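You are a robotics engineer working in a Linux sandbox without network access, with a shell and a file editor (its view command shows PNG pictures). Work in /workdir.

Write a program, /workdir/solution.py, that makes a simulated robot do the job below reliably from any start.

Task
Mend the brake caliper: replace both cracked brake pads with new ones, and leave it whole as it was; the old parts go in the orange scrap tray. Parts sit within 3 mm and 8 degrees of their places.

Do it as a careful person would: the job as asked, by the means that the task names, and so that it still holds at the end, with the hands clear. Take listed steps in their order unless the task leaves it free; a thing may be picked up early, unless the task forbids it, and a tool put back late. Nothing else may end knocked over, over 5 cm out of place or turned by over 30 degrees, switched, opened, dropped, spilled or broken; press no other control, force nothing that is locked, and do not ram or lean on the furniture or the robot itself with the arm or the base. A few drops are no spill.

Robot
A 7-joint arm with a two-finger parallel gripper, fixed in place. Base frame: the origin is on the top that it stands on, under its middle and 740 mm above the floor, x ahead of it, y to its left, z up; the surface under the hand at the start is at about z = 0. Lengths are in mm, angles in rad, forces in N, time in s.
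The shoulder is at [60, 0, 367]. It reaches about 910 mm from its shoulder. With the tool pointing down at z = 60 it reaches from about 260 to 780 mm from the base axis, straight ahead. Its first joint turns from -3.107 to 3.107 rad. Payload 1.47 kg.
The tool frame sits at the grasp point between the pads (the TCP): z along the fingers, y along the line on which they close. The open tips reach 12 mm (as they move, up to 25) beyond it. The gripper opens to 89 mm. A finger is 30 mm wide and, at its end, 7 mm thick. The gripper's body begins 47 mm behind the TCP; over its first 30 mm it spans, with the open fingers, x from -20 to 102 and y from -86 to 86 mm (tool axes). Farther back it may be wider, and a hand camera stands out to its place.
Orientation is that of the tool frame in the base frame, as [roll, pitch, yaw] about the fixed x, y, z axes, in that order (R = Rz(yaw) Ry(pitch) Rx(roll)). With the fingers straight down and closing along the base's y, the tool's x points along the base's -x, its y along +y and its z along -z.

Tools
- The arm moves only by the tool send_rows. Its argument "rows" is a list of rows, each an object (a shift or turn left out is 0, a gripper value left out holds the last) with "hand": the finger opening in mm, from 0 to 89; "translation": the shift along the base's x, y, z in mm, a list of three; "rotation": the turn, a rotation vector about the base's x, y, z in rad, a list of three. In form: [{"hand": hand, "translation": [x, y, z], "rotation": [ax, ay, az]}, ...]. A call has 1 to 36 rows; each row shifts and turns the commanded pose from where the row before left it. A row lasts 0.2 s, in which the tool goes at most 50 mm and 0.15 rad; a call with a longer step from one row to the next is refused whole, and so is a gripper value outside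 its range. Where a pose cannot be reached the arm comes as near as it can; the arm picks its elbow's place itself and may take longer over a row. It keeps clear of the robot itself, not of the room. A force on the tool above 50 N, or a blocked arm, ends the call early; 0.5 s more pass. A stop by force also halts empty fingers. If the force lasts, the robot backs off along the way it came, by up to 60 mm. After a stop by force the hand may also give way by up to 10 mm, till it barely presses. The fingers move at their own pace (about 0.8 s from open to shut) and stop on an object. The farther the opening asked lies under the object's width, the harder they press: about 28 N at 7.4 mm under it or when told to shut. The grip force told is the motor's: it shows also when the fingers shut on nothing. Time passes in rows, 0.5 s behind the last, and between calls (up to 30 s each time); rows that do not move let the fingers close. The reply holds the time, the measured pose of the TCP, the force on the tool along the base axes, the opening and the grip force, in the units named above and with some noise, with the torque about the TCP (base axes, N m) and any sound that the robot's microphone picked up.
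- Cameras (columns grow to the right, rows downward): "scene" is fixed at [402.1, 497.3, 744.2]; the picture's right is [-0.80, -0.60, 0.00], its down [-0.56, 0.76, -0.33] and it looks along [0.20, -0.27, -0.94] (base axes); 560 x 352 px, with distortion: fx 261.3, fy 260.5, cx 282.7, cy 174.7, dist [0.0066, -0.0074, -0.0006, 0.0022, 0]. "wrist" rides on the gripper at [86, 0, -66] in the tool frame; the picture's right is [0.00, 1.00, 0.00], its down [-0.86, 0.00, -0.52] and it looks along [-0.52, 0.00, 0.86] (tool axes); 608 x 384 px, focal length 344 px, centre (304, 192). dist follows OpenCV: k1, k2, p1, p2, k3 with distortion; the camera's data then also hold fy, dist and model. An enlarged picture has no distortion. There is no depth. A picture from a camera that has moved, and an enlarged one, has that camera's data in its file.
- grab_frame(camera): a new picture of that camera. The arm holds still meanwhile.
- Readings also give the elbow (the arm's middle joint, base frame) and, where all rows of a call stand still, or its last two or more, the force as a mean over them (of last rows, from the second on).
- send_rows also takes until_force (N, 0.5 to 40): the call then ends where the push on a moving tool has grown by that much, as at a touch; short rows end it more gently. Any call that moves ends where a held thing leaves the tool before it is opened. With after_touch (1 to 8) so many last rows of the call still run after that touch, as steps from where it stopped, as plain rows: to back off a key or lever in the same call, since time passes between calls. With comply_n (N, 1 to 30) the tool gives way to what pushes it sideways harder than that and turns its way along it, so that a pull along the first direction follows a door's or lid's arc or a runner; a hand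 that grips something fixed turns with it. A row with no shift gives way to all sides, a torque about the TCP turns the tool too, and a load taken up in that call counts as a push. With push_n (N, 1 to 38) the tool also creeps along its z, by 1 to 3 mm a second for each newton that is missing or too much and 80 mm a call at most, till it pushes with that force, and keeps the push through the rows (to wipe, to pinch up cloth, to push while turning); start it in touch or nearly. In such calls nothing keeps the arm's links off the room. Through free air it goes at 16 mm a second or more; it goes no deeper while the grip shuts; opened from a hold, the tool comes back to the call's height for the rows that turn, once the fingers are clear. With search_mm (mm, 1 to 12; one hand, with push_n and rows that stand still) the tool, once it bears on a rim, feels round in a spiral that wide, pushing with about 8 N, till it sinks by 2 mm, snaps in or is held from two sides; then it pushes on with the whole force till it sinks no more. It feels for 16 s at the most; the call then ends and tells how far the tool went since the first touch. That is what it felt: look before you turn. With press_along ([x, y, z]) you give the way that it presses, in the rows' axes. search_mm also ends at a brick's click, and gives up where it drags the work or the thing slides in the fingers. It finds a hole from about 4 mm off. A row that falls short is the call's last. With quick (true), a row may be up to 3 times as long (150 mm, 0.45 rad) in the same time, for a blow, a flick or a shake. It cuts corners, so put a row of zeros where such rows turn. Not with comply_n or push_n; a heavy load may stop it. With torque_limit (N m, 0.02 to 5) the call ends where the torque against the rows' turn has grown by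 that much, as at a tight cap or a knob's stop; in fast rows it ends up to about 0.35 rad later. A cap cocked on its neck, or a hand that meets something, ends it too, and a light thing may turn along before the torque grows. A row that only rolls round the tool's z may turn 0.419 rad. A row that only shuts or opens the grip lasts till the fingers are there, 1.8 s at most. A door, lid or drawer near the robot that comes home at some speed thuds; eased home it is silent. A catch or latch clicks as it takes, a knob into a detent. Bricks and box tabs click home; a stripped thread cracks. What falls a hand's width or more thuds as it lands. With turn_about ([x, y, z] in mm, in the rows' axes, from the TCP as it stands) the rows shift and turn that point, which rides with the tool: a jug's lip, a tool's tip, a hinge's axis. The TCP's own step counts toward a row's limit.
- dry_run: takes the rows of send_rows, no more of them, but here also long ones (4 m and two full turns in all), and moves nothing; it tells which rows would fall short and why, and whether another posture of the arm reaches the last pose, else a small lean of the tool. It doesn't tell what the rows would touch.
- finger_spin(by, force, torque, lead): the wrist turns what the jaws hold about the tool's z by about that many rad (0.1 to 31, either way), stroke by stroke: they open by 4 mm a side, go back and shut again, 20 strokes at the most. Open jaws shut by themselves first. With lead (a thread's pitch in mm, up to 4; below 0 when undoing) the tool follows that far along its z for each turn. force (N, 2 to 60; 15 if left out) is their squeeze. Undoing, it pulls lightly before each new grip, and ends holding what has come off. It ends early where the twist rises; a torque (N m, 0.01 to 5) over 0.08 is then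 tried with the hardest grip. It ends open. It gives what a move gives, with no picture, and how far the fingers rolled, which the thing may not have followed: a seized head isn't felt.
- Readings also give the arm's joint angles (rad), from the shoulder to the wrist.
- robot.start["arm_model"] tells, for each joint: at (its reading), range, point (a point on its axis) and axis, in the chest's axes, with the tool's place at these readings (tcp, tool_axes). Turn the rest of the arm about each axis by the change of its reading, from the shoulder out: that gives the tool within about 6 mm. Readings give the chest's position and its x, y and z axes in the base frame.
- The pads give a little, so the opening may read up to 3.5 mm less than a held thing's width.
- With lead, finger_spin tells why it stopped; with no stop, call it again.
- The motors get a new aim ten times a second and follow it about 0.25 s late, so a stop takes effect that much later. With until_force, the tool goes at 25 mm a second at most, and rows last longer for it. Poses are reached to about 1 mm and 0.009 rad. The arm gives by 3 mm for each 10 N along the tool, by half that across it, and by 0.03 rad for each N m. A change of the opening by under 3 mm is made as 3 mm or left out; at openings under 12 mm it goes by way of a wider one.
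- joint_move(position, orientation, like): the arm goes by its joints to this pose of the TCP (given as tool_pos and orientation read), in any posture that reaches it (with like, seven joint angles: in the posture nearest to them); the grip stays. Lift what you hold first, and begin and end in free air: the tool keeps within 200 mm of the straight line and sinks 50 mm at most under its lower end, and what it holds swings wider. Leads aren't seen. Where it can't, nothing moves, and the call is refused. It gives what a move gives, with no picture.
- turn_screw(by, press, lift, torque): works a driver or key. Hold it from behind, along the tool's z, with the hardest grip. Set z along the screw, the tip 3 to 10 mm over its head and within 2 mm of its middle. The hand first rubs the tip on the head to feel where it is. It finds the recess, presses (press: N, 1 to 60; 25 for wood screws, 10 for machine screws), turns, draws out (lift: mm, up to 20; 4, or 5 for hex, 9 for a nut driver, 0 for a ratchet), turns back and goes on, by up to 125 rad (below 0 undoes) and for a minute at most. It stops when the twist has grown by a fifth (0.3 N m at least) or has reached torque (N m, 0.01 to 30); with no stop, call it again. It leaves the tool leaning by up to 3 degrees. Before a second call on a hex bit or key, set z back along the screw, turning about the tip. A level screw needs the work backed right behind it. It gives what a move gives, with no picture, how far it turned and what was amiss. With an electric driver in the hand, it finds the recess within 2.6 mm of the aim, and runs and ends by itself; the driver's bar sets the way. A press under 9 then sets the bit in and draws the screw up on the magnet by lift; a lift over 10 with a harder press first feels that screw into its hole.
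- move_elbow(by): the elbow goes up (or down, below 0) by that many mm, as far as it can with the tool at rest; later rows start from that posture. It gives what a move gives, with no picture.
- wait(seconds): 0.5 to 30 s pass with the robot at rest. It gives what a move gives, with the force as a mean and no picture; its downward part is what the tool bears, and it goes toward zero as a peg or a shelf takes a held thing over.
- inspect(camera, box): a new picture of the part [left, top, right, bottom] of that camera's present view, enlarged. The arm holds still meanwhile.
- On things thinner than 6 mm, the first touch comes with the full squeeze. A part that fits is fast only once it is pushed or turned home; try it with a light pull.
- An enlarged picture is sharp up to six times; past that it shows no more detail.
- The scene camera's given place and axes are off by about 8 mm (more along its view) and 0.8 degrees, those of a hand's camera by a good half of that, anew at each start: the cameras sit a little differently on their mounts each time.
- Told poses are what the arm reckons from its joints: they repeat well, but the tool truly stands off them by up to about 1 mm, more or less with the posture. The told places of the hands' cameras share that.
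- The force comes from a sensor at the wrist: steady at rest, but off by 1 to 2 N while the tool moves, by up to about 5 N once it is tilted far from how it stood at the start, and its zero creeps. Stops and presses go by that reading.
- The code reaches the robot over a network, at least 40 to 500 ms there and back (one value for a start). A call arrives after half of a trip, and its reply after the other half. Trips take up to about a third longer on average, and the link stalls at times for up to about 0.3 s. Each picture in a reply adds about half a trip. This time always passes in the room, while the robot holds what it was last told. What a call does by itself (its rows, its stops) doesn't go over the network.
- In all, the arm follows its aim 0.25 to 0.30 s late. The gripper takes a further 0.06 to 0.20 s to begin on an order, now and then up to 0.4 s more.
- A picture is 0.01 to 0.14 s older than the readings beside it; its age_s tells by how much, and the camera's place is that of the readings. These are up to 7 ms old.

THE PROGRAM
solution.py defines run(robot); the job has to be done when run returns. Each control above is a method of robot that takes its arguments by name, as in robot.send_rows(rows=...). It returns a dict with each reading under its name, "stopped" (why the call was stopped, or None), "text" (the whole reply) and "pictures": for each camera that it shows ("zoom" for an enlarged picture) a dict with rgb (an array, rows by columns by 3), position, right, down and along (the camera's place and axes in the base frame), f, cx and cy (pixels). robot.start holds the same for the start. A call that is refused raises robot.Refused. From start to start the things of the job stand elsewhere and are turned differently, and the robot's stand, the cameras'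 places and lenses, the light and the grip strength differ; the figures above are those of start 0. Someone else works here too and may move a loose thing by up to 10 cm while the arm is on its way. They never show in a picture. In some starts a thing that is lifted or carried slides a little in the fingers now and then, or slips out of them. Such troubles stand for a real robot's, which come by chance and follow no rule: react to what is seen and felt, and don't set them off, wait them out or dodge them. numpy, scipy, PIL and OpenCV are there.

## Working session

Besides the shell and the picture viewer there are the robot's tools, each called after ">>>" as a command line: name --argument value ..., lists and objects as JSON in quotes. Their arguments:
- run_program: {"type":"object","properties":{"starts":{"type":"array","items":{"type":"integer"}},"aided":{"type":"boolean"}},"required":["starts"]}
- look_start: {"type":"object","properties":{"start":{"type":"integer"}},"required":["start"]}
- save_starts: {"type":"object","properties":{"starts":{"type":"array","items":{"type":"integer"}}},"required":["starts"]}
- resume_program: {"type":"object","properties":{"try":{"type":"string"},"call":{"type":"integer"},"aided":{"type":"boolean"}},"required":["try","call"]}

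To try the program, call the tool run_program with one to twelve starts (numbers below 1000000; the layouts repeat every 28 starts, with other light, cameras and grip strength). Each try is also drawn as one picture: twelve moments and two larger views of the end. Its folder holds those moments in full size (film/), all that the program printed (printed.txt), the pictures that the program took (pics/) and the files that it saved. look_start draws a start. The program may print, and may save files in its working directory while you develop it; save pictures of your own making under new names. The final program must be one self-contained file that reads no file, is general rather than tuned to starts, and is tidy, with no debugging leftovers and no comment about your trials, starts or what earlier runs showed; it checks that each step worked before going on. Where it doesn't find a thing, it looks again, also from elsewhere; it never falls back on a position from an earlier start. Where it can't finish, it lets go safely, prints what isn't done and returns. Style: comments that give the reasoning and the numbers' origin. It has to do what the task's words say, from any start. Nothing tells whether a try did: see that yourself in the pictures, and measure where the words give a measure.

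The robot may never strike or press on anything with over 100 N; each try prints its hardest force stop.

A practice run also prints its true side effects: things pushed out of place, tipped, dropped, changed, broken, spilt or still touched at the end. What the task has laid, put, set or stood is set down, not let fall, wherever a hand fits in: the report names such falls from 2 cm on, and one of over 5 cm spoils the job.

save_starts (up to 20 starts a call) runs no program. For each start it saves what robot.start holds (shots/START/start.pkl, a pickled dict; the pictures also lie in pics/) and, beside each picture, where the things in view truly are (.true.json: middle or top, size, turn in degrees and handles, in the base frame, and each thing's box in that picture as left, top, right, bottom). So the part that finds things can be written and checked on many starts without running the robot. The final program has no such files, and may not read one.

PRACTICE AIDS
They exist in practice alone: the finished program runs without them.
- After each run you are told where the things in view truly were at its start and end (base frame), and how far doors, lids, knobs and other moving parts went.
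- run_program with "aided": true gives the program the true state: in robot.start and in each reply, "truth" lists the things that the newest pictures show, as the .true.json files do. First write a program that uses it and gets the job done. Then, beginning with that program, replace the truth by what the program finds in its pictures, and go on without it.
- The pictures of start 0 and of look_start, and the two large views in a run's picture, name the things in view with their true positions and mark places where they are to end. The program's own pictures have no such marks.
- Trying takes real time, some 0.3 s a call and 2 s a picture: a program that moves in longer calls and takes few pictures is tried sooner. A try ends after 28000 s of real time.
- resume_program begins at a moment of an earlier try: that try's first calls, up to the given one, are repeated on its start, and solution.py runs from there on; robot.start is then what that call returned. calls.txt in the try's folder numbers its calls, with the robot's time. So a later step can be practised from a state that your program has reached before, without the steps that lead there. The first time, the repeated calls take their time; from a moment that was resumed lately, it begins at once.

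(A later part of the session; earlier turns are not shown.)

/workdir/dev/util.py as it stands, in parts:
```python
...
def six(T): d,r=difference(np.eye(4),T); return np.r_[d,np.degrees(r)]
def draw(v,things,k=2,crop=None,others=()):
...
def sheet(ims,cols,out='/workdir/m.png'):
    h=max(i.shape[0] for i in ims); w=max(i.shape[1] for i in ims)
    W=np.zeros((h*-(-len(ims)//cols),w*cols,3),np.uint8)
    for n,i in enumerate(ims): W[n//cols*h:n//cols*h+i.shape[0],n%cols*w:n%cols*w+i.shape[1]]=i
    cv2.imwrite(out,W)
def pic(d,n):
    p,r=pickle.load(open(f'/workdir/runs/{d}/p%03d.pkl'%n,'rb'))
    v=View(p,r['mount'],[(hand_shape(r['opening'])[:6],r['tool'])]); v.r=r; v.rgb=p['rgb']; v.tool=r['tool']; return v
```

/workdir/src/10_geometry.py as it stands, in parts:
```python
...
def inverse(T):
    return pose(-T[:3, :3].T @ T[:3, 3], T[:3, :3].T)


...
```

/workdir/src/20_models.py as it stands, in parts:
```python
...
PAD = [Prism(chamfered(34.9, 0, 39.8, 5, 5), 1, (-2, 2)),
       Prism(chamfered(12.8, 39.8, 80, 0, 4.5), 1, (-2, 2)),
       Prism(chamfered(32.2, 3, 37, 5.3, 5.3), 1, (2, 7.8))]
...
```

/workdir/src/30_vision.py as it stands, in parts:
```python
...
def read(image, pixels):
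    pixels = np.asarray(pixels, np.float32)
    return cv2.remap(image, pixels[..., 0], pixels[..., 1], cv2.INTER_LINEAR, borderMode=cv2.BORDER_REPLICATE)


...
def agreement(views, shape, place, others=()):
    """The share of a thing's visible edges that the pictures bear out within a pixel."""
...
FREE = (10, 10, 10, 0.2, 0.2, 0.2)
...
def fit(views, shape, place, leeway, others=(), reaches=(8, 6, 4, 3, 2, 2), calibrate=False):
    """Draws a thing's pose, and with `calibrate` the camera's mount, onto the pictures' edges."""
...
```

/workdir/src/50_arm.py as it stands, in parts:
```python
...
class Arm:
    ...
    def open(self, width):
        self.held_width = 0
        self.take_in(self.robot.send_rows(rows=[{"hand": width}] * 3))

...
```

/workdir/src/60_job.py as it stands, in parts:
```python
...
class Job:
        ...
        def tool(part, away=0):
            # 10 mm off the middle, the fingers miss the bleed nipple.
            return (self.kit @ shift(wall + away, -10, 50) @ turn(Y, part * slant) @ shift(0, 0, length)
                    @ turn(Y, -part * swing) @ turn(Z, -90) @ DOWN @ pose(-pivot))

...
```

```bash
cd /workdir && cat src/30_vision.py src/40_search.py
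```

```text
# ---------------------------------------------------------------- fitting shapes to pictures

# Ranges of redness, log(R/G) - 0.55 log(G/B). Warm light and shade move a colour along a line
# of equal redness: grey and the brown rack stay under 0.15, rust and orange lie near 0.3, red
# paint near 0.8.
RUST, RED = (0.16, 0.48), (0.48, 9)


class View:
    """A picture with its camera; `mount` corrects the told camera pose, in the camera's frame.

    `screens` are the (shape, pose) pairs that block this view alone, such as the fingers.
    """

    def __init__(self, picture, mount, screens=()):
        rgb = np.asarray(picture["rgb"], np.float32)
        # The root evens out the contrast between lit and shaded parts.
        self.smooth = cv2.GaussianBlur(np.sqrt(rgb + 8) * 16, (0, 0), 0.7)
        self.redness = np.log(cv2.GaussianBlur(rgb, (0, 0), 1) + 5) @ (1, -1.55, 0.55)
        axes = np.column_stack([picture["right"], picture["down"], picture["along"]])
        self.told = pose(picture["position"], Rotation.from_matrix(axes).as_matrix())
        self.focal = np.array([picture["f"], picture.get("fy", picture["f"])])
        self.centre = np.array([picture["cx"], picture["cy"]]) - 0.5
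        self.size = np.array(rgb.shape[1::-1])
        self.mount, self.screens = mount, screens

    @property
    def camera(self):
        return self.told @ self.mount

    def project(self, points):
        p = apply(inverse(self.camera), points)
        return p[..., :2] / p[..., 2:].clip(min=1) * self.focal + self.centre

    def shows(self, pixels, margin=3):
        return ((pixels > margin) & (pixels < self.size - 1 - margin)).all(axis=-1)

    def coloured(self, points, colour):
        u, v = self.project(points).round().clip(0, self.size - 1).astype(int).T
        return (self.redness[v, u] > colour[0]) & (self.redness[v, u] < colour[1])

    def behind(self, points, things, grow):
        """Which points lie behind one of the things, these being grown by so many mm."""
        eye = self.camera[:3, 3]
        rays, hidden = unit(points - eye), np.zeros(len(points), bool)
        for shape, place in things:
            back = inverse(place)
            for prism in shape:
                middle = apply(place, prism.middle) - eye
                near = ~hidden & (middle @ middle - (rays @ middle) ** 2 < (prism.radius + 5) ** 2)
                hidden[near] = prism.hides(apply(back, eye), apply(back, points[near]), grow)
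        return hidden

    def unhidden(self, points, things):
        """Which points the picture shows. Screens count 1.5 mm larger, as their place is less sure."""
        return (self.shows(self.project(points)) & ~self.behind(points, things, -0.15)
                & ~self.behind(points, self.screens, 1.5))


def read(image, pixels):
    pixels = np.asarray(pixels, np.float32)
    return cv2.remap(image, pixels[..., 0], pixels[..., 1], cv2.INTER_LINEAR, borderMode=cv2.BORDER_REPLICATE)


def match_edges(view, shape, place, others, reach):
    """Pairs the visible edge samples with the best step in colour within `reach` pixels.

    Gives the samples (in the thing's frame), the edges' normals in the picture, the pixels
    found, and whether the step there was clear of the grain.
    """
    samples = np.concatenate([prism.samples for prism in shape])
    to_eye = unit(apply(inverse(place), view.camera[:3, 3]) - samples[:, 0])
    facing = np.einsum("nij,nj->ni", samples[:, 2:], to_eye)
    outline = (facing.max(axis=1) > 0) & (facing.min(axis=1) <= 0)
    # A crease counts where it is sharp and neither of its faces is seen almost edge-on.
    crease = (facing.min(axis=1) > 0.25) & ((samples[:, 2] * samples[:, 3]).sum(axis=1) < 0.5)
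    samples = samples[outline | crease]
    # A point just outside the edge is tested, which also drops seams between two prisms.
    outside = samples[:, 0] + 0.4 * unit(samples[:, 2] + samples[:, 3])
    samples = samples[view.unhidden(apply(place, outside), [(shape, place), *others])]
    if not len(samples):
        return np.zeros((0, 3)), np.zeros((0, 2)), np.zeros((0, 2)), np.zeros(0, bool)
    pixels = view.project(apply(place, samples[:, 0]))
    along = unit(view.project(apply(place, samples[:, 0] + 0.1 * samples[:, 1])) - pixels + 1e-9)
    normals = along[:, ::-1] * (1, -1)
    offsets = np.arange(-reach - 1, reach + 1.01, 0.5)
    lines = pixels[:, None] + offsets[:, None] * normals[:, None]
    profile = sum(read(view.smooth, lines + k * along[:, None]) for k in (-1, 0, 1)) / 3
    step = np.linalg.norm(profile[:, 2:] - profile[:, :-2], axis=2)
    before, here, after = step[:, :-2], step[:, 1:-1], step[:, 2:]
    peaks = np.where((here >= before) & (here > after), here, 0)
    best = (np.sqrt(peaks) * np.exp(-0.5 * (offsets[2:-2] / (0.8 * reach)) ** 2)).argmax(axis=1)
    before, here, after, peak = (a[np.arange(len(best)), best] for a in (before, here, after, peaks))
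    between = (0.25 * (after - before) / (2 * here - before - after + 1e-6)).clip(-0.25, 0.25)
    return samples[:, 0], normals, pixels + (offsets[2:-2][best] + between)[:, None] * normals, peak > 4


def misses(view, place, matches):
    points, normals, found, _ = matches
    return ((view.project(apply(place, points)) - found) * normals).sum(axis=1)


def agreement(views, shape, place, others=()):
    """The share of a thing's visible edges that the pictures bear out within a pixel."""
    hits = []
    for view in views:
        matches = match_edges(view, shape, place, others, 3)
        hits.extend(matches[3] & (np.abs(misses(view, place, matches)) < 1))
    return np.sum(hits) / max(len(hits), 20)


# How freely a fit may shift (mm) and turn (rad) a thing, for a miss of one pixel at one sample.
FREE = (10, 10, 10, 0.2, 0.2, 0.2)
UPRIGHT = (30, 30, 30, 1e-6, 1e-6, 0.3)
ON_BENCH = (30, 30, 1e-3, 1e-6, 1e-6, 0.3)
IN_SLOT = (1, 1, 0.05, 0.01, 0.002, 0.005)
MOUNT_LEEWAY = (4, 4, 5, 0.008, 0.008, 0.008)  # the hand camera's stated mounting error


def fit(views, shape, place, leeway, others=(), reaches=(8, 6, 4, 3, 2, 2), calibrate=False):
    """Draws a thing's pose, and with `calibrate` the camera's mount, onto the pictures' edges."""
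    stiffness = 1 / np.square([*leeway, *(MOUNT_LEEWAY if calibrate else [1e-6] * 6)])
    moved = np.zeros(12)
    for reach in reaches:
        found = [match_edges(view, shape, place, others, reach) for view in views]
        for cutoff in (1.5 * reach, reach, 0.7 * reach):
            normal, gradient = np.diag(stiffness), stiffness * moved
            for view, matches in zip(views, found):
                points, normals, _, clear = matches
                miss = misses(view, place, matches)
                into_camera = inverse(view.camera) @ place
                p = apply(into_camera, points)
                across = normals * view.focal / p[:, 2:]
                by_camera = np.column_stack([across, -(across * p[:, :2]).sum(axis=1) / p[:, 2]])
                by_thing = by_camera @ into_camera[:3, :3]
                J = np.hstack([by_thing, np.cross(points, by_thing), -by_camera, -np.cross(p, by_camera)])
                weight = clear * (1 - (miss / cutoff) ** 2).clip(min=0) ** 2  # Tukey's weights
                normal = normal + J.T @ (J * weight[:, None])
                gradient = gradient + J.T @ (miss * weight)
            change = -np.linalg.solve(normal, gradient)
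            moved += change
            place = place @ nudge(change[:6])
            for view in views if calibrate else ():
                view.mount = view.mount @ nudge(change[6:])
    return place


# ---------------------------------------------------------------- searching pictures

def best_fit(views, shape, guesses, leeway, others=()):
    """Fits from each guess; gives the pose that the pictures bear out best, and its agreement."""
    places = [fit(views, shape, guess, leeway, others) for guess in guesses]
    scores = [agreement(views, shape, place, others) for place in places]
    return places[np.argmax(scores)], max(scores)


def standing_guesses(view, shape, around, span, count=6, cell=4):
    """Likely poses, within `span` of a point, of a thing that stands flat on the bench.

    The picture is laid out at the height of each of the thing's level edges, and the directions
    of the lines in it are compared with those of the edges, for every place and turn.
    """
    samples = np.concatenate([prism.samples for prism in shape])
    outside = samples[:, 0] + 0.4 * unit(samples[:, 2] + samples[:, 3])
    covered = np.any([prism.hides(1e4 * Z, outside, -0.15) for prism in shape], axis=0)
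    samples = samples[~covered & (np.abs(samples[:, 1, 2]) < 0.01) & (samples[:, 2:, 2].max(axis=1) > 0.5)]
    samples = samples[::1 + len(samples) // 160]
    levels = (samples[:, 0, 2] / cell).round() * cell
    rim, width = int(np.linalg.norm(samples[:, 0], axis=1).max() / cell) + 2, int(2 * span / cell)
    ticks = (np.arange(width + 2 * rim) - rim) * cell - span
    ground = np.stack(np.meshgrid(ticks + around[0], ticks + around[1], around[2], indexing="ij"), -1)[:, :, 0]
    lines = {}
    for level in np.unique(levels):
        pixels = view.project(ground + level * Z)
        dx, dy = np.gradient(read(view.smooth, pixels), axis=(0, 1))
        # Squared as a complex number, a slope keeps its line's direction and loses its sign.
        square = ((dx + 1j * dy) ** 2).sum(axis=2) * view.shows(pixels)
        lines[level] = gaussian_filter(square, 0.8) / (gaussian_filter(np.abs(square), 0.8) + 100)
    yaws = np.arange(-90, 90, 5)
    scores = np.zeros((len(yaws), width, width))
    for score, yaw in zip(scores, yaws):
        for (point, along), level in zip(apply(turn(Z, yaw), samples[:, :2]), levels):
            i, j = rim + (point[:2] / cell).round().astype(int)
            score -= (lines[level][i:i + width, j:j + width] * complex(along[0], -along[1]) ** 2).real
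    top = scores.max(axis=0)
    peaks = np.argsort(-np.where(top == maximum_filter(top, 5), top, 0), axis=None)[:count]
    return [pose(ground[i + rim, j + rim]) @ turn(Z, yaws[scores[:, i, j].argmax()])
            for i, j in zip(*np.unravel_index(peaks, top.shape))]


def painted(views, place, colour, others):
    """The share of a pad's visible bare faces that have the given colour."""
    points, normals = apply(place, PAINT[:, 0] + 0.3 * PAINT[:, 1]), PAINT[:, 1] @ place[:3, :3].T
    hits = []
    for view in views:
        facing = (unit(view.camera[:3, 3] - points) * normals).sum(axis=1) > 0.2
        hits.extend(view.coloured(points, colour)[facing & view.unhidden(points, [(PAD, place), *others])])
    return np.sum(hits) / max(len(hits), 10)


def match_pad(views, guesses, colour, others, leeway=FREE):
    """The best fit from the guesses that both edges and colour bear out, or None."""
    best, top = None, 0
    for guess in guesses:
        place = fit(views, PAD, guess, leeway, others)
        edges, paint = agreement(views, PAD, place, others), painted(views, place, colour, others)
        if edges > 0.6 and paint > 0.65 and edges + 0.5 * paint > top:
            best, top = place, edges + 0.5 * paint
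    return best


class Votes:
    """A block of cells, each with a vote from every view on whether it has a pad's colour.

    The vote is 1 or -1, and 0 where the cell is hidden or one of the known things in `alike`
    accounts for the colour.
    """

    def __init__(self, views, colour, others, alike, low, high, cell=3):
        self.views, self.low, self.cell = views, low, cell
        self.counts = ((high - low) / cell).astype(int) + 1
        cells = low + cell * np.indices(self.counts).reshape(3, -1).T
        self.buried = clearance(cells, others, 0) < -0.7 * cell
        self.votes = np.zeros((len(views), len(cells)))
        for vote, view in zip(self.votes, views):
            coloured, eye = view.coloured(cells, colour), view.camera[:3, 3]
            known = coloured & view.behind(eye + 2000 * unit(cells - eye), alike, 2)
            vote[:] = (2.0 * coloured - 1) * (view.unhidden(cells, others) & ~known)
        self.spots = cells[(self.votes.min(axis=0) >= 0) & (self.votes.sum(axis=0) >= min(2, len(views)))]
        self.random = np.random.default_rng(0)

    def score(self, rotations, tabs):
        """For each pad pose: the votes on its faces, by their apparent size, less what is buried."""
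        points = (PAINT[:, 0] - TAB) @ rotations.transpose(0, 2, 1) + tabs[:, None]
        where = np.ravel_multi_index(((points - self.low) / self.cell).round().astype(int).T, self.counts, "clip").T
        total = -1.0 * self.buried[where].sum(axis=1)
        for vote, view in zip(self.votes, self.views):
            to_eye = np.einsum("nij,ni->nj", rotations, unit(view.camera[:3, 3] - tabs))
            total += (vote[where] * (to_eye @ PAINT[:, 1].T).clip(min=0)).sum(axis=1)
        return total

    def climb(self, rotations, tabs, free=np.ones(6), count=5):
        """Improves pad poses by ever smaller random steps; gives the best few that differ."""
        scores = self.score(rotations, tabs)
        for size in np.geomspace(1, 0.12, 50):
            keep = np.argsort(-scores)[:int(500 * size)]
            rotations, tabs, scores = rotations[keep], tabs[keep], scores[keep]
            steps = self.random.normal(size=(len(keep), 6)) * free * size * (5, 5, 5, 0.2, 0.2, 0.2)
            new_tabs = tabs + np.einsum("nij,nj->ni", rotations, steps[:, :3])
            new_rotations = rotations @ Rotation.from_rotvec(steps[:, 3:]).as_matrix()
            new_scores = self.score(new_rotations, new_tabs)
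            up = new_scores > scores
            rotations[up], tabs[up], scores[up] = new_rotations[up], new_tabs[up], new_scores[up]
        places = []
        for k in np.argsort(-scores):
            place = pose(tabs[k] - rotations[k] @ TAB, rotations[k])
            if all(max(apart(place, other)) > 6 for other in places):
                places.append(place)
        return places[:count]

    def loose_guesses(self, tries=6000):
        """Likely poses of a pad that may lie any way round."""
        if not len(self.spots):
            return []
        rotations = Rotation.from_quat(self.random.normal(size=(tries, 4))).as_matrix()
        places = self.climb(rotations, self.random.choice(self.spots, tries))
        # Where little but the tab shows, only the edges can tell on which side the lining is.
        return places + [place @ turn(Z, 180) for place in places[:2]]

    def held_guesses(self, place, tries=300):
        """Likely poses of a pad that has slid or swung between the fingers from the given pose."""
        swings = Rotation.from_rotvec(self.random.uniform(-1.2, 1.2, (tries, 1)) * X).as_matrix()
        tabs = np.tile(apply(place, TAB), (tries, 1))
        return self.climb(place[:3, :3] @ swings, tabs, np.array([0.1, 1, 1, 1, 0, 0]))
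```

```bash
cd /workdir && cat src/50_arm.py dev/harness.py dev/util.py
```

```text
# ---------------------------------------------------------------- the arm

DOWN = pose(rotation=[[0, 1, 0], [1, 0, 0], [0, 0, -1]])  # closing along x, the camera on the +y side


class Slipped(Exception):
    """What the fingers held has left them."""


class Arm:
    def __init__(self, robot):
        self.robot, self.reading = robot, robot.start
        # Rows add to the commanded pose, which the arm follows only to about 1 mm. Counting from
        # the measured pose would add that error up, so the commanded one is kept here.
        self.aim = self.pose
        self.mount = np.eye(4)  # the hand camera's error, once it is measured
        self.held_width = 0

    @property
    def pose(self):
        return pose(self.reading["tool_pos"], Rotation.from_euler("xyz", self.reading["orientation"]).as_matrix())

    def take_in(self, reply):
        self.reading = reply
        if reply["opening"] < self.held_width - 6:  # well beyond the 3.5 mm that the pads give
            self.held_width, self.aim = 0, self.pose
            raise Slipped

    def posture(self, goal):
        """Joint angles for a tool pose with the elbow up, where it is clear of the bench."""
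        start, model = self.robot.start, self.robot.start["arm_model"]
        chest = pose(start["chest position"], np.transpose(start["chest axes"]))
        bearing = np.arctan2(*(goal[:3, 3] - apply(chest, model["point"][0]))[1::-1])
        roll = (bearing - np.arctan2(-goal[0, 1], goal[1, 1])) % (2 * np.pi) - np.pi
        angles = np.array([bearing, -0.1, 0, 2.2, 0, 1.1, roll])  # a bent arm, hand down
        for _ in range(40):
            link, axes, points = chest, [], []
            for axis, point, change in zip(unit(np.array(model["axis"])), model["point"], angles - model["at"]):
                axes.append(link[:3, :3] @ axis)
                points.append(apply(link, point))
                link = link @ turn(axis, np.degrees(change), point)
            tool = link @ pose(model["tcp"], np.transpose(model["tool_axes"]))
            way, spin = difference(tool, goal)
            # 300 mm weigh as much as a radian; the last row keeps the third joint at zero.
            J = np.vstack([np.cross(axes, tool[:3, 3] - points).T / 300, np.transpose(axes), np.eye(7)[2]])
            step = np.linalg.solve(J.T @ J + 1e-4 * np.eye(7), J.T @ [*way / 300, *spin, -angles[2]])
            angles += step / max(1, np.abs(step).max() / 0.3)
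        angles[6] = (angles[6] + np.pi) % (2 * np.pi) - np.pi
        return angles

    def travel(self, goal):
        """A move through free air, by the joints, which also unwinds the wrist."""
        self.take_in(self.robot.joint_move(position=goal[:3, 3].tolist(), like=self.posture(goal).tolist(),
                                           orientation=Rotation.from_matrix(goal[:3, :3]).as_euler("xyz").tolist()))
        self.aim = goal
        if apart(self.pose, goal)[0] > 8:
            self.aim = self.pose
            raise Trouble(f"the arm was stopped on its way ({self.reading['stopped']})")

    def move(self, goal, touch=None):
        """A straight move; with `touch` (N) a slow one that ends at that push. True if it got there."""
        way, spin = difference(self.aim, goal)
        stride, twist = (4, 0.05) if touch else (40, 0.13)  # per row of 0.2 s
        count = min(36, 1 + int(max(np.linalg.norm(way) / stride, np.linalg.norm(spin) / twist)))
        rows = [{"translation": (way / count).tolist(), "rotation": (spin / count).tolist()}] * count
        self.take_in(self.robot.send_rows(rows=rows, **({"until_force": touch} if touch else {})))
        part = 1
        if self.reading["stopped"]:  # the command then stays on its line, as far as the tool got
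            part = np.clip(difference(self.aim, self.pose)[0] @ way / (way @ way + 1e-9), 0, 1)
        self.aim = pose(self.aim[:3, 3] + part * way, Rotation.from_rotvec(part * spin).as_matrix() @ self.aim[:3, :3])
        if max(apart(self.aim, self.pose)) > 4:
            self.aim = self.pose
            return False
        return not self.reading["stopped"]

    def shift(self, way, touch=None):
        return self.move(pose(way) @ self.aim, touch)

    def rise(self, height):
        if self.aim[2, 3] < height - 1:
            self.shift((height - self.aim[2, 3]) * Z)

    def open(self, width):
        self.held_width = 0
        self.take_in(self.robot.send_rows(rows=[{"hand": width}] * 3))

    def grip(self, width):
        """Shuts the fingers; True if they stop on something of about that width."""
        self.open(0)
        if abs(self.reading["opening"] - width) < 3.5:
            self.held_width = self.reading["opening"]
        return self.held_width > 0

    def view(self, enlarge=None):
        """A picture from the hand's camera, or the enlarged part of it around the given points."""
        self.take_in(self.robot.wait(seconds=0.5))  # a picture is up to 0.14 s older than its pose
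        screens = [(hand_shape(self.reading["opening"])[:6], self.pose)]
        view = View(self.robot.grab_frame(camera="wrist")["pictures"]["wrist"], self.mount, screens)
        if enlarge is None:
            return view
        pixels = view.project(enlarge)
        half = view.size * np.clip(((np.ptp(pixels, axis=0) + 30) / view.size).max(), 0.4, 0.9) / 2
        middle = ((pixels.min(axis=0) + pixels.max(axis=0)) / 2).clip(half, view.size - half)
        reply = self.robot.inspect(camera="wrist", box=[int(edge) for edge in (*middle - half, *middle + half)])
        return View(reply["pictures"]["zoom"], self.mount, screens)


# ---------------------------------------------------------------- grips

TAB_WIDTH, HEAD_WIDTH = 26, 16
SPREAD = 12  # the fingers open this much wider than what they take or let go
PIN_GRIP = shift(0, -48, 16) @ DOWN  # in the pin's frame: clear of the ear and above the piston caps


def swing_of(held):
    """Degrees by which a held pad (its pose in the tool's frame) points towards the camera's side."""
    return np.degrees(np.arctan2(-held[0, 2], -held[2, 2]))


def plan_grip(place, things, camera_side, swing_sign):
    """A tool pose that takes a pad by the two edges of its tab and touches nothing else.

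    The edges are used because a finger does not fit between two tabs. A standing pad is taken in
    line with the tool, the camera towards `camera_side`. A lying one is taken from above, so that
    it sticks out of the fingers on the side that `swing_sign` gives.
    """
    edge = np.array([(0, y, z) for y in (-1.5, -0.5, 0.5, 1.5) for z in range(48, 77, 2)])
    tip, options = fingertip(TAB_WIDTH), []
    for swing, flip in product(range(-110, 111, 10), (0, 180)):
        # 4 mm towards its back, the 30 mm wide fingers stay 5 mm off the neighbouring pad.
        frame = shift(0, -4, TAB[2]) @ turn(X, swing) @ DOWN @ turn(Z, flip)
        axes = (place @ frame)[:3, :3].T
        lean = angle(axes[2], -Z)
        if lean > 40 or (swing_sign * swing_of(inverse(frame)) if swing else axes[0] @ camera_side) < 0:
            continue
        for aside, depth in product(range(-20, 21, 4), range(-12, 16)):
            tool = frame @ shift(aside, 0, depth - tip)
            x, _, z = apply(inverse(tool), edge).T
            covered = np.mean((np.abs(x) < 15) & (z < tip))  # the share of the edge that is held
            cost = lean / 150 + 0.2 * (swing != 0) + (abs(aside) + abs(depth - 13)) / 200 - covered
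            options += [(cost, place @ tool)] if covered > 0.2 else []
    hand = hand_shape(TAB_WIDTH + SPREAD)
    points = np.concatenate([prism.corners for prism in hand] + [prism.skin(4)[:, 0] for prism in hand[:4]]
                            + [prism.skin(10)[:, 0] for prism in hand[4:]])
    points = points[points[:, 2] > -80]
    best, lowest = None, np.inf
    for cost, tool in sorted(options, key=lambda option: option[0]):
        if cost >= lowest:
            break
        room = clearance(apply(tool, points), things, 3).min()
        if room > 0.5 and cost + (3 - room) / 10 < lowest:
            best, lowest = tool, cost + (3 - room) / 10
    if best is None:
        raise Trouble("a pad lies where the fingers cannot get at its tab")
    return best




# ======== practice harness (never part of the final program)
import pickle, traceback, time
np.set_printoptions(precision=1,suppress=True,linewidth=200)
_LOG=None
def log(*x):
    global _LOG
    if _LOG is None: _LOG=open('log.txt','w')
    _LOG.write(' '.join(' '.join(str(i) for i in x).split())+'\n'); _LOG.flush()
def _six(T): d,r=difference(np.eye(4),T); return np.r_[d,np.degrees(r)]
_J=[]
def _k(T): return _six(inverse(_J[0].kit)@T)
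class Spy:
    def __init__(s,r): s.r=r; s.start=r.start; s.Refused=r.Refused; s.n=0; s.seen={}; s.last=r.start
    def truth(s,l):
        for t in l.get('truth') or []:
            if any(n in t['name'] for n in ('pad','scrap','caliper','rack')):
                t={'centre':t.get('top'),'tilt':0,'yaw':0,**t}; k=(tuple(t['centre']),t['yaw'],t['tilt'])
                if k not in s.seen.setdefault(t['name'],[])[-3:]:
                    s.seen[t['name']].append(k); log('   TRUE',t['name'],apply(inverse(_J[0].kit),t['centre']),t['yaw'],t['tilt'])
    def __getattr__(s,name):
        def call(**kw):
            s.n+=1
            try: l=HOOK(s,name,kw) or getattr(s.r,name)(**kw)
            except s.Refused as e: log(s.n,name,'REFUSED',e); raise
            if name in('grab_frame','inspect'):
                pic=l['pictures']['zoom' if name=='inspect' else 'wrist']; j=_J[0]
                pickle.dump((pic,dict(truth=l.get('truth'),mount=j.arm.mount,kit=j.kit,tool=j.arm.pose,opening=j.arm.reading['opening'],rack=j.rack,scrap=j.scrap,drawn=j.drawn,
                    held=getattr(j,'held',None),pads=[(p.colour,p.side,p.place,p.at_rest) for p in j.pads])),open('p%03d.pkl'%s.n,'wb'))
                log(s.n,name)
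            elif name!='wait':
                T=pose(l['tool_pos'],Rotation.from_euler('xyz',l['orientation']).as_matrix())
                log(s.n,name[:5],'t%.0f'%l['clock'],_k(T@inverse(DOWN)),'F',_J[0].kit[:3,:3].T@l['force'],'op',l['opening'],'touch=%s'%kw['until_force'] if 'until_force' in kw else '',(l['stopped'] or '')[:34],l.get('sound') or '')
            s.truth(l)
            if 'tool_pos' in l: s.last=l
            return l
        return call
def HOOK(s,name,kw): return None
def _wrap(name,show):
    f=globals()[name]
    def g(*a,**k):
        t=time.process_time(); r=f(*a,**k); log('  >',name,show(r,*a),'%.1fs'%(time.process_time()-t)); return r
    globals()[name]=g
_wrap('best_fit',lambda r,v,S,*a:([n for n in('CALIPER','RACK','SCRAP_OUTLINE','PIN','PAD') if globals()[n] is S],str(_k(r[0])),'%.2f'%r[1]))
_wrap('match_pad',lambda r,v,g,c,o,*a:None if r is None else (str(_k(r)),str(apply(inverse(_J[0].kit)@r,(0,3,40))),'%.2f %.2f'%(agreement(v,PAD,r,o),painted(v,r,c,o))))
_wrap('plan_grip',lambda r,p,*a:(str(_k(r@inverse(DOWN))),'tip in pad',str(apply(inverse(p)@r,(0,0,24))),round(swing_of(inverse(r)@p))))
def _meth(name):
    f=getattr(Job,name)
    def g(self,*a,**k):
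        if not _J: _J.append(self)
        log('==',name)
        r=f(self,*a,**k)
        if name=='measure_kit': log('  kit',_six(self.kit),'mount',_six(self.arm.mount),r)
        if name=='find_held': log('  held',r,apply(inverse(self.held),(0,0,24)),'swing %.1f'%swing_of(self.held))
        return r
    setattr(Job,name,g)
for _n in 'find_kit measure_kit find_pin search find_pad find_held pick straighten lay_in_scrap lower_into_slot after_slip draw_pin scrap_pad fit_pad push_pin check withdraw find_rack'.split():
    if hasattr(Job,_n): _meth(_n)
_run=run
def run(robot):
    try: _run(Spy(robot))
    except Exception: log(traceback.format_exc()); print(traceback.format_exc()[-600:])
import pickle,glob,os,sys,time
for f in sorted(glob.glob('/workdir/src/*.py')): exec(compile(open(f).read(),f,'exec'))
np.set_printoptions(precision=2,suppress=True,linewidth=170)
CAM=pose((86.5,0,-66.8),np.array([[0,1,0],[-0.856,0,-0.517],[-0.517,0,0.856]]).T)
def load(d,n,mount=np.eye(4),opening=None):
    pic,r=pickle.load(open(f'{d}/{n}.pkl','rb'))
    v=View(pic,mount); v.r=r; v.rgb=pic['rgb']; v.tool=v.told@inverse(CAM)
    if opening is not None: v.screens=[(hand_shape(opening)[:6],v.tool)]
    return v
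def kitpose(d):
    if not os.path.exists(d+'/kit.pkl'): return shift(420,230,0)
    C,y=pickle.load(open(d+'/kit.pkl','rb')); return pose(C)@turn(Z,np.degrees(y))
def six(T): d,r=difference(np.eye(4),T); return np.r_[d,np.degrees(r)]
def draw(v,things,k=2,crop=None,others=()):
    im=cv2.resize(v.rgb,None,fx=k,fy=k,interpolation=cv2.INTER_CUBIC)[...,::-1].copy()
    im=(255*(im/255.)**0.75).astype(np.uint8)
    for i,(s,p) in enumerate(things):
        m=match_edges(v,s,p,things[:i]+things[i+1:]+list(others),3)
        ok=m[3]&(abs(misses(v,p,m))<1)
        for q,o in zip(v.project(apply(p,m[0])),ok):
            cv2.circle(im,tuple(np.round(((q+.5)*k-.5)*16).astype(int)),16,(0,255,0) if o else (255,0,255),-1,cv2.LINE_AA,4)
    return im if crop is None else im[crop[1]*k:crop[3]*k,crop[0]*k:crop[2]*k]
def sheet(ims,cols,out='/workdir/m.png'):
    h=max(i.shape[0] for i in ims); w=max(i.shape[1] for i in ims)
    W=np.zeros((h*-(-len(ims)//cols),w*cols,3),np.uint8)
    for n,i in enumerate(ims): W[n//cols*h:n//cols*h+i.shape[0],n%cols*w:n%cols*w+i.shape[1]]=i
    cv2.imwrite(out,W)
def pic(d,n):
    p,r=pickle.load(open(f'/workdir/runs/{d}/p%03d.pkl'%n,'rb'))
    v=View(p,r['mount'],[(hand_shape(r['opening'])[:6],r['tool'])]); v.r=r; v.rgb=p['rgb']; v.tool=r['tool']; return v
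```

```bash
cd /workdir && cat src/60_job.py
```

```text
# ---------------------------------------------------------------- the job

CRUISE = 225  # TCP height at which a held pad (72 mm below it) clears the tabs (118 mm) with room to slide
DRAWN = 48.5  # drawn out so far, the pin frees both pads and still rests in the front ear
TRIES = 5


def pin_pose(drawn, level=False):
    """The pin in the caliper's frame. Resting in the front ear alone, it droops by its play."""
    return turn(X, 0 if level or drawn < 22 else 3.8, (0, -21.5, 90)) @ shift(0, -drawn, 89.8)


def facing_in(side, y, z, lean=0):
    """A pad that stands on the front (-1) or back (1) side, its lining towards the middle."""
    return turn(Z, 90 + 90 * side) @ shift(0, -y, z) @ turn(X, -lean)


class Pad:
    def __init__(self, colour, side, place):
        self.colour, self.side = colour, side
        self.place = place    # where it was last seen, or left the fingers
        self.at_rest = True   # whether it is known to be there


class Job:
    def __init__(self, robot):
        self.arm = Arm(robot)
        self.kit = np.eye(4)
        self.rack = self.scrap = None
        self.drawn = 0
        self.old, self.new = {}, {}

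    # ------------------------------------------------------------ what is where

    @property
    def pads(self):
        return [*self.old.values(), *self.new.values()]

    def seat(self, side):
        """Where a pad rests in the caliper; the lining's weight tips it inwards."""
        return self.kit @ facing_in(side, 10.9, 38, 1.2)

    def things(self, *but):
        """(shape, pose) of all that is known to stand about, but for the given shapes and pads."""
        fixed = [(CALIPER, self.kit), (KIT_TRAY, self.kit), (PIN, self.kit @ pin_pose(self.drawn)),
                 (RACK, self.rack), (SCRAP_TRAY, self.scrap)]
        return ([(shape, place) for shape, place in fixed if place is not None and shape not in but]
                + [(PAD, pad.place) for pad in self.pads if pad.at_rest and pad not in but])

    def hover(self, spot, yaw=0, back=0, height=CRUISE):
        """Goes above a spot, square to the caliper, and `back` mm off it on the camera's side."""
        self.arm.rise(min(height, CRUISE))
        self.arm.travel(pose((*spot[:2], height), self.kit[:3, :3]) @ turn(Z, yaw) @ DOWN @ shift(back, 0, 0))

    def look_round(self, spot):
        """Views of a spot from all four sides, as far as the arm gets there."""
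        views = []
        for yaw in (90, 180, 270, 0):
            try:
                self.hover(spot, yaw, 40)
            except self.arm.robot.Refused:
                continue
            views.append(self.arm.view())
        return views

    def find_kit(self):
        """Surveys the bench from above: first ahead, then to both sides and farther out."""
        self.arm.open(89)  # open fingers hide the least
        for bearing, reach, yaw in ((0, 300, 0), (30, 380, 75), (-30, 380, -75), (0, 520, 180), (0, 520, 0)):
            self.kit = np.eye(4)
            self.hover(apply(turn(Z, bearing), (reach, 0, 0)), 90 + yaw, 0, 350)
            view = self.arm.view()
            ahead = apply(self.arm.pose, (-200, 0, 0)) * (1, 1, 0)
            self.kit, score = best_fit([view], CALIPER, standing_guesses(view, CALIPER, ahead, 420), UPRIGHT)
            if score > 0.55 and self.measure_kit():
                break
        else:
            raise Trouble("the caliper was not found")
        self.old = {side: Pad(RUST, side, self.seat(side)) for side in (-1, 1)}
        # The kit is laid out in a row, the rack and the scrap tray 185 mm from the caliper.
        self.scrap, self.rack = self.kit @ shift(185, 0, 0), self.kit @ shift(-185, 0, 0)
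        self.new = {side: Pad(RED, side, self.rack @ facing_in(side, 33, 12, 2.1)) for side in (-1, 1)}

    def measure_kit(self):
        """Fits the caliper and the camera's mount at once: as the hand turns, only the latter turns along."""
        self.kit[2, 3] = 0  # it stands on the bench, so a height seen for it is the camera's error
        views = self.look_round(self.kit[:3, 3])
        if len(views) < 3:
            return False
        for reaches in ((14, 12, 10, 8, 6, 4), (4, 3, 2, 2)):
            pads = [(PAD, self.seat(side)) for side in (-1, 1)]
            self.kit = fit(views, CALIPER, self.kit, ON_BENCH, pads, reaches, calibrate=True)
        if agreement(views, CALIPER, self.kit, pads) < 0.65:
            return False
        # Only the pin's head tells the front from the back.
        self.kit = max((self.kit, self.kit @ turn(Z, 180)),
                       key=lambda kit: agreement(views, PIN[:1], kit @ pin_pose(0), [(CALIPER, kit), *pads]))
        self.arm.mount = views[0].mount
        self.hover(self.kit[:3, 3], 0, -10, 175)  # a near view ties the result to the working posture
        views.append(self.arm.view())
        self.kit = fit(views, CALIPER, self.kit, ON_BENCH, pads, (3, 2, 2), calibrate=True)
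        self.arm.mount = views[0].mount
        return True

    def find_loose(self, shape, place, others):
        """Where the rack or the scrap tray stands now, or None: someone may have moved it."""
        found, top = None, 0.55
        for yaw, back, height in ((0, 20, CRUISE), (0, 90, 350), (180, 90, 350)):
            self.hover(place[:3, 3], yaw, back, height)
            view = self.arm.view()
            if self.arm.held_width:
                view.screens.append((PAD, self.arm.pose @ self.held))
            guesses = [place, *standing_guesses(view, shape, place[:3, 3], 140, 4)]
            best, score = best_fit([view], shape, guesses, ON_BENCH, others)
            if score > top:
                found, top = best, score
            if top > 0.7:
                break
        # Both look the same after half a turn; the nearer of the two readings is kept.
        return found if found is None or apart(found, place)[1] < 90 else found @ turn(Z, 180)

    def find_rack(self):
        rack = self.find_loose(RACK, self.rack, self.things(RACK))
        if rack is not None:
            for pad in self.new.values():
                if np.abs(apply(inverse(self.rack) @ pad.place, TAB / 2)[:2]).max() < 50:  # it goes along
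                    pad.place = rack @ inverse(self.rack) @ pad.place
            self.rack = rack

    def find_pin(self):
        """Measures how far the pin is drawn out, from above its head or else from the side."""
        for yaw, back in ((0, 15), (90, 0), (270, 0)):
            self.hover(apply(self.kit, (0, -50, 0)), yaw, back, 190)
            view, others = self.arm.view(), self.things(PIN)
            guesses = [self.kit @ pin_pose(drawn) for drawn in range(0, 60, 4)]
            place, score = best_fit([view], PIN, guesses, (1, 10, 1e-3, 1e-6, 1e-6, 0.02), others)
            if score > 0.6:
                self.drawn = -(inverse(self.kit) @ place)[1, 3]
                return
        raise Trouble("the pin is not in the caliper")

    def search(self, pad, spot):
        """The pose of a pad that lies any way round within 110 mm of a spot, or None."""
        views, others = self.look_round(spot), self.things(pad)
        if len(views) < 2:
            return None
        alike = [(PAD, other.place) for other in self.pads
                 if other.at_rest and other is not pad and other.colour == pad.colour]
        alike += [(SCRAP_TRAY, self.scrap)] if pad.colour == RUST else []
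        low = np.array([spot[0] - 110, spot[1] - 110, -6])
        guesses = Votes(views, pad.colour, others, alike, low, low + (220, 220, 170)).loose_guesses()
        return match_pad(views, guesses, pad.colour, others)

    def find_pad(self, pad):
        """Looks where the pad should stand, then all round that place, then farther afield."""
        spot = apply(pad.place, TAB / 2)
        self.hover(spot, 0, 20, 200)
        place = match_pad([self.arm.view()], [pad.place], pad.colour, self.things(pad), IN_SLOT)
        # Behind the kit the search goes less far, as the leaflet stands there.
        for offset in ((0, 0), (0, -140), (140, 0), (-140, 0), (0, 80), (140, -140), (-140, -140)):
            if place is None:
                place = self.search(pad, spot + self.kit[:3, :2] @ offset)
        if place is None:
            raise Trouble("a pad was not found")
        pad.place, pad.at_rest = place, True

    def find_held(self, pad):
        """Measures how the pad sits in the fingers, in which it may have slid or swung."""
        view = self.arm.view()
        place, low = self.arm.pose @ self.held, apply(self.arm.pose, (0, 0, 25)) - 90
        guesses = [place, *Votes([view], pad.colour, [], [], low, low + 180).held_guesses(place)]
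        place = match_pad([view], guesses, pad.colour, [])
        if place is not None:
            close = self.arm.view(apply(place, PAINT[:, 0]))
            self.held = inverse(self.arm.pose) @ fit([close], PAD, place, FREE, reaches=(4, 3, 2, 2))
        return place is not None

    def seated(self, pad):
        """Within the task's 3 mm and 8 degrees, with some reserve for the measurement."""
        distance, degrees = apart(pad.place, self.seat(pad.side), TAB)
        return distance < 2.5 and degrees < 5

    # ------------------------------------------------------------ handling pads

    def take(self, tool, width):
        """Comes in along the fingers, feeling its way, and grips. False if the thing isn't held."""
        arm, before = self.arm, tool @ shift(0, 0, -35)
        arm.open(width + SPREAD)
        if apart(arm.aim, tool)[1] > 15:
            arm.rise(CRUISE)
            arm.travel(pose((*before[:2, 3], CRUISE), tool[:3, :3]))
        arm.move(pose((*before[:2, 3], max(before[2, 3], 155)), tool[:3, :3]))  # the tips clear all tabs
        if arm.move(before, touch=5) and not arm.move(tool, touch=5):
            arm.shift(-2 * tool[:3, 2])  # off what it touched, as the tips reach farther when they shut
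        if apart(arm.pose, tool)[0] < 5 and arm.grip(width):
            return True
        self.let_go(width)
        return False

    def let_go(self, width):
        self.arm.open(width + SPREAD)
        self.arm.shift(40 * Z)

    def pick(self, pad, swing_sign):
        """Lifts a pad to cruising height. False if it isn't held or won't come."""
        if not self.take(plan_grip(pad.place, self.things(), self.kit[:3, 1], swing_sign), TAB_WIDTH):
            return False
        start = self.arm.aim
        self.held = inverse(self.arm.pose) @ pad.place
        if not self.arm.shift(50 * Z, touch=8):  # a slot is 40 mm deep, and a pad weighs 1.2 N
            self.arm.move(start, touch=8)
            self.let_go(TAB_WIDTH)
            return False
        pad.at_rest = False
        self.arm.rise(CRUISE)
        return True

    def straighten(self):
        """Swings a pad that sticks out sideways into line with the fingers.

        Held by its thin edges it pivots under a push of about 3 N. So its lower edge is set
        against the caliper's end face, and the grip goes round that edge until both are upright.
        """
        swing = -swing_of(self.held)
        length = apply(inverse(self.held), (0, 0, 20))[2]  # from the lower edge to the fingertips
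        pivot = apply(self.held, (0, 0, length))
        wall = 55 + (8 if self.held[1, 0] < 0 else 2)  # the lining or the back meets the face
        slant = min(swing, 40)

        def tool(part, away=0):
            # 10 mm off the middle, the fingers miss the bleed nipple.
            return (self.kit @ shift(wall + away, -10, 50) @ turn(Y, part * slant) @ shift(0, 0, length)
                    @ turn(Y, -part * swing) @ turn(Z, -90) @ DOWN @ pose(-pivot))

        self.hover(tool(1, 15)[:3, 3], -90)
        self.arm.move(shift(0, 0, 60) @ tool(1, 15))
        for goal in (tool(1, 15), *(tool(part) for part in np.linspace(1, 0, 6))):
            if not self.arm.move(goal, touch=10):
                break
        self.arm.shift(15 * self.kit[:3, 0])
        self.arm.rise(CRUISE)

    def lay_in_scrap(self, pad):
        """Sets the held pad's lower edge on the tray's floor, the pad nearly flat, and lets go."""
        self.hover(self.kit[:3, 3])
        self.find_held(pad)
        scrap = self.find_loose(SCRAP_OUTLINE, self.scrap, self.things(SCRAP_TRAY))
        if scrap is None:
            raise Trouble("the scrap tray was not found")
        self.scrap = scrap
        # The second pad's body comes to lie on the first one's tab, 40 mm on.
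        edge = scrap @ shift(0, 35 - 20 * pad.side, 14)
        face = turn(Z, 0 if self.held[1, 0] > 0 else 180)
        tool = edge @ turn(X, np.clip(swing_of(self.held), 60, 90)) @ face @ inverse(self.held)
        self.hover(tool[:3, 3])
        if not self.arm.move(shift(0, 0, 40) @ tool):
            raise Trouble("the arm does not reach into the scrap tray")
        self.arm.move(shift(0, 0, -15) @ tool, touch=3)
        self.let_go(TAB_WIDTH)
        pad.place = edge @ turn(X, 90) @ face

    def lower_into_slot(self, pad):
        """Lowers the held pad to its seat; where it catches, lifts it, looks and tries beside that."""
        for aside in (0, 1, -1, 2, -2):
            seat = self.kit @ facing_in(pad.side, 10.2 - aside, 38)
            self.arm.travel(shift(0, 0, CRUISE - 110) @ seat @ inverse(self.held))
            self.find_held(pad)
            tool = seat @ inverse(self.held)
            self.arm.move(shift(0, 0, 88) @ tool)  # its lower edge is now just above the other tab
            self.arm.move(shift(0, 0, -3) @ tool, touch=5)
            short = self.arm.pose[2, 3] - tool[2, 3]
            # With 12 mm left it is deep in its slot: it has slid in the grip or will slide home.
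            if short < 12:
                self.let_go(TAB_WIDTH)
                pad.place = self.seat(pad.side)
                return
            self.arm.shift(50 * Z, touch=15)
            self.arm.rise(CRUISE)
        raise Trouble("a new pad does not go into its slot")

    def after_slip(self, pad):
        if not pad.at_rest:
            pad.place = self.arm.pose @ self.held
        self.arm.rise(CRUISE)
        self.arm.open(TAB_WIDTH + SPREAD)

    # ------------------------------------------------------------ the steps

    def draw_pin(self):
        """Draws the pin until both pads are free, and leaves it resting in the front ear."""
        for _ in range(TRIES):
            self.find_pin()
            if self.drawn > DRAWN - 2:
                return
            if self.take(self.kit @ pin_pose(self.drawn) @ PIN_GRIP, HEAD_WIDTH):
                with suppress(Slipped):
                    if self.arm.move(self.kit @ pin_pose(DRAWN, level=True) @ PIN_GRIP, touch=38):
                        self.arm.move(self.kit @ pin_pose(DRAWN) @ PIN_GRIP, touch=5)
                self.let_go(HEAD_WIDTH)
        raise Trouble("the pin does not come out")

    def scrap_pad(self, side):
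        pad = self.old[side]
        for _ in range(TRIES):
            self.find_pad(pad)
            try:
                if self.pick(pad, 1):
                    self.lay_in_scrap(pad)
                    self.hover(self.scrap[:3, 3], 0, 20); self.arm.view()
                    return
            except Slipped:
                self.after_slip(pad)
        raise Trouble("a cracked pad could not be brought to the scrap tray")

    def fit_pad(self, side):
        pad = self.new[side]
        self.find_rack()
        for _ in range(TRIES):
            self.find_pad(pad)
            if self.seated(pad):
                return
            try:
                if self.pick(pad, -1):
                    for _ in range(3):
                        if swing_of(self.held) < -15:
                            self.straighten()
                            self.held = turn(Y, -swing_of(self.held), (0, 0, 20)) @ self.held
                            self.hover(self.kit[:3, 3])
                            self.find_held(pad)
                    self.lower_into_slot(pad)
            except Slipped:
                self.after_slip(pad)
        raise Trouble("a new pad could not be seated")

    def push_pin(self):
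        """Pushes the pin home. The far ear leaves it 0.5 mm, so where it catches it tries beside that."""
        for _ in range(TRIES):
            self.find_pin()
            if self.drawn < 1.5:
                return
            if not self.take(self.kit @ pin_pose(self.drawn) @ PIN_GRIP, HEAD_WIDTH):
                continue
            with suppress(Slipped):
                drawn = self.drawn
                for x, z in ((0, 0), (0, -1), (0, 1), (1, 0), (-1, 0), (0, -2), (1, -1), (-1, -1), (0, 2)):
                    line = self.kit @ shift(0.8 * x, 0, 0.8 * z)
                    self.arm.move(line @ pin_pose(drawn, level=True) @ PIN_GRIP)
                    self.arm.move(line @ pin_pose(-3) @ PIN_GRIP, touch=8)
                    left = -(inverse(self.kit) @ self.arm.pose @ inverse(PIN_GRIP))[1, 3]
                    if left < 2.5:
                        break
                    drawn = min(left + 4, DRAWN)
            self.let_go(HEAD_WIDTH)
        raise Trouble("the pin does not go home")

    def check(self):
        for pad in self.new.values():
            self.find_pad(pad)
            if not self.seated(pad):
                raise Trouble("a new pad is not in its place")

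    def withdraw(self):
        """Sets down whatever is still held and takes the hand clear."""
        with suppress(Slipped):
            if self.arm.held_width:
                self.arm.shift((30 - self.arm.aim[2, 3]) * Z, touch=4)
                self.let_go(self.arm.held_width)
        self.arm.rise(CRUISE + 50)


def run(robot):
    job = Job(robot)
    steps = [("find the caliper", job.find_kit),
             ("draw the pin", job.draw_pin),
             ("put the front cracked pad in the scrap tray", lambda: job.scrap_pad(-1)),
             ("put the back cracked pad in the scrap tray", lambda: job.scrap_pad(1)),
             ("fit the front new pad", lambda: job.fit_pad(-1)),
             ("fit the back new pad", lambda: job.fit_pad(1)),
             ("push the pin home", job.push_pin),
             ("check the caliper", job.check)]
    for done, (_, step) in enumerate(steps):
        try:
            step()
        except (Trouble, robot.Refused) as reason:
            print(f"Stopped: {reason}. Not done: {'; '.join(name for name, _ in steps[done:])}.")
            break
    else:
        print("Done: both pads are replaced, the pin is home and the cracked pads are in the scrap tray.")
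    job.withdraw()
```

```bash
cd /workdir && export OMP_NUM_THREADS=1 && ls runs/013_start1/ runs/013_start1/film | tr '\n' ' ' && cat > /tmp/v.py <<'E'
exec(open('/workdir/dev/util.py').read())
ims=[]
for n in (112,140,65,93):
    v=pic('013_start1',n)
    if n>100: ims.append(draw(v,[(PAD,v.tool@v.r['held'])],1))
    else: ims.append(draw(v,[(PAD,p[2]) for p in v.r['pads'][:1 if n==65 else 2]],1))
sheet(ims,2)
E
python3 /tmp/v.py
```

```text
runs/013_start1/: calls.txt film film.png log.txt p004.pkl p007.pkl p010.pkl p013.pkl p016.pkl p019.pkl p023.pkl p036.pkl p040.pkl p050.pkl p052.pkl p053.pkl p056.pkl p065.pkl p068.pkl p078.pkl p080.pkl p081.pkl p084.pkl p093.pkl p096.pkl p099.pkl p109.pkl p111.pkl p112.pkl p120.pkl p124.pkl p127.pkl p137.pkl p139.pkl p140.pkl p148.pkl p151.pkl p164.pkl p168.pkl p171.pkl pics printed.txt solution.py  runs/013_start1/film: 00_0s.png 01_20s.png 02_39s.png 03_55s.png 04_74s.png 05_92s.png 06_111s.png 07_132s.png 08_156s.png 09_185s.png 10_219s.png 11_245s.png 
```

View /workdir/m.png

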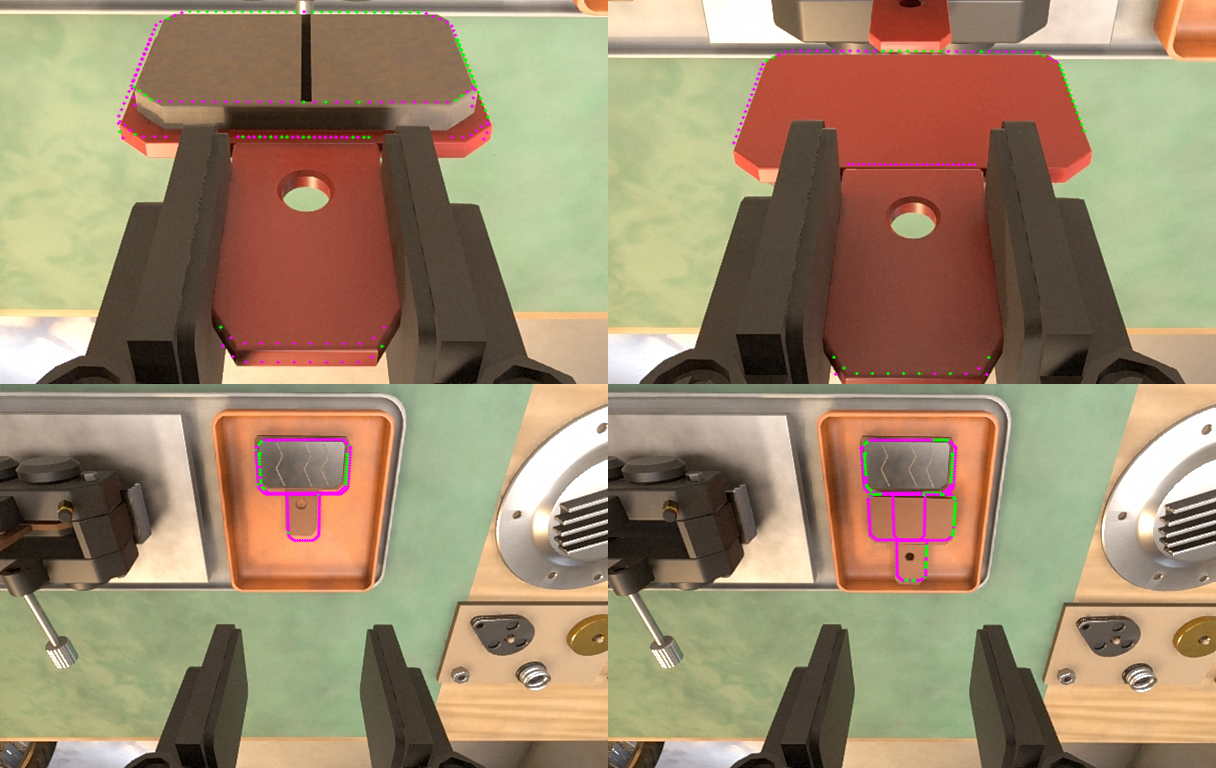

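```bash
cd /workdir && export OMP_NUM_THREADS=1 && cat > /tmp/v.py <<'E'
exec(open('/workdir/dev/util.py').read())
ims=[]
for n in (112,53):
    v=pic('013_start1',n)
    p0=v.tool@v.r['held']
    p=fit([v],PAD,p0,FREE); p2=fit([v],PAD[:2],p0,FREE,[(PAD[2:],p)])
    print(six(inverse(p0)@p),six(inverse(p0)@p2),agreement([v],PAD,p))
    ims.append(draw(v,[(PAD,p2)],3,crop=(90,0,520,200)))
sheet(ims,1)
E
python3 /tmp/v.py
```

```text
[ 0.52 -0.59 -0.07  0.82 -0.09 -0.06] [ 0.36 -1.12  0.61 -0.46  0.02  0.43] 0.7105263157894737
[-0.11  0.24 -0.38  1.42 -0.25 -0.06] [-0.35 -0.22  0.2   0.17 -0.05  0.69] 0.6804123711340206
```

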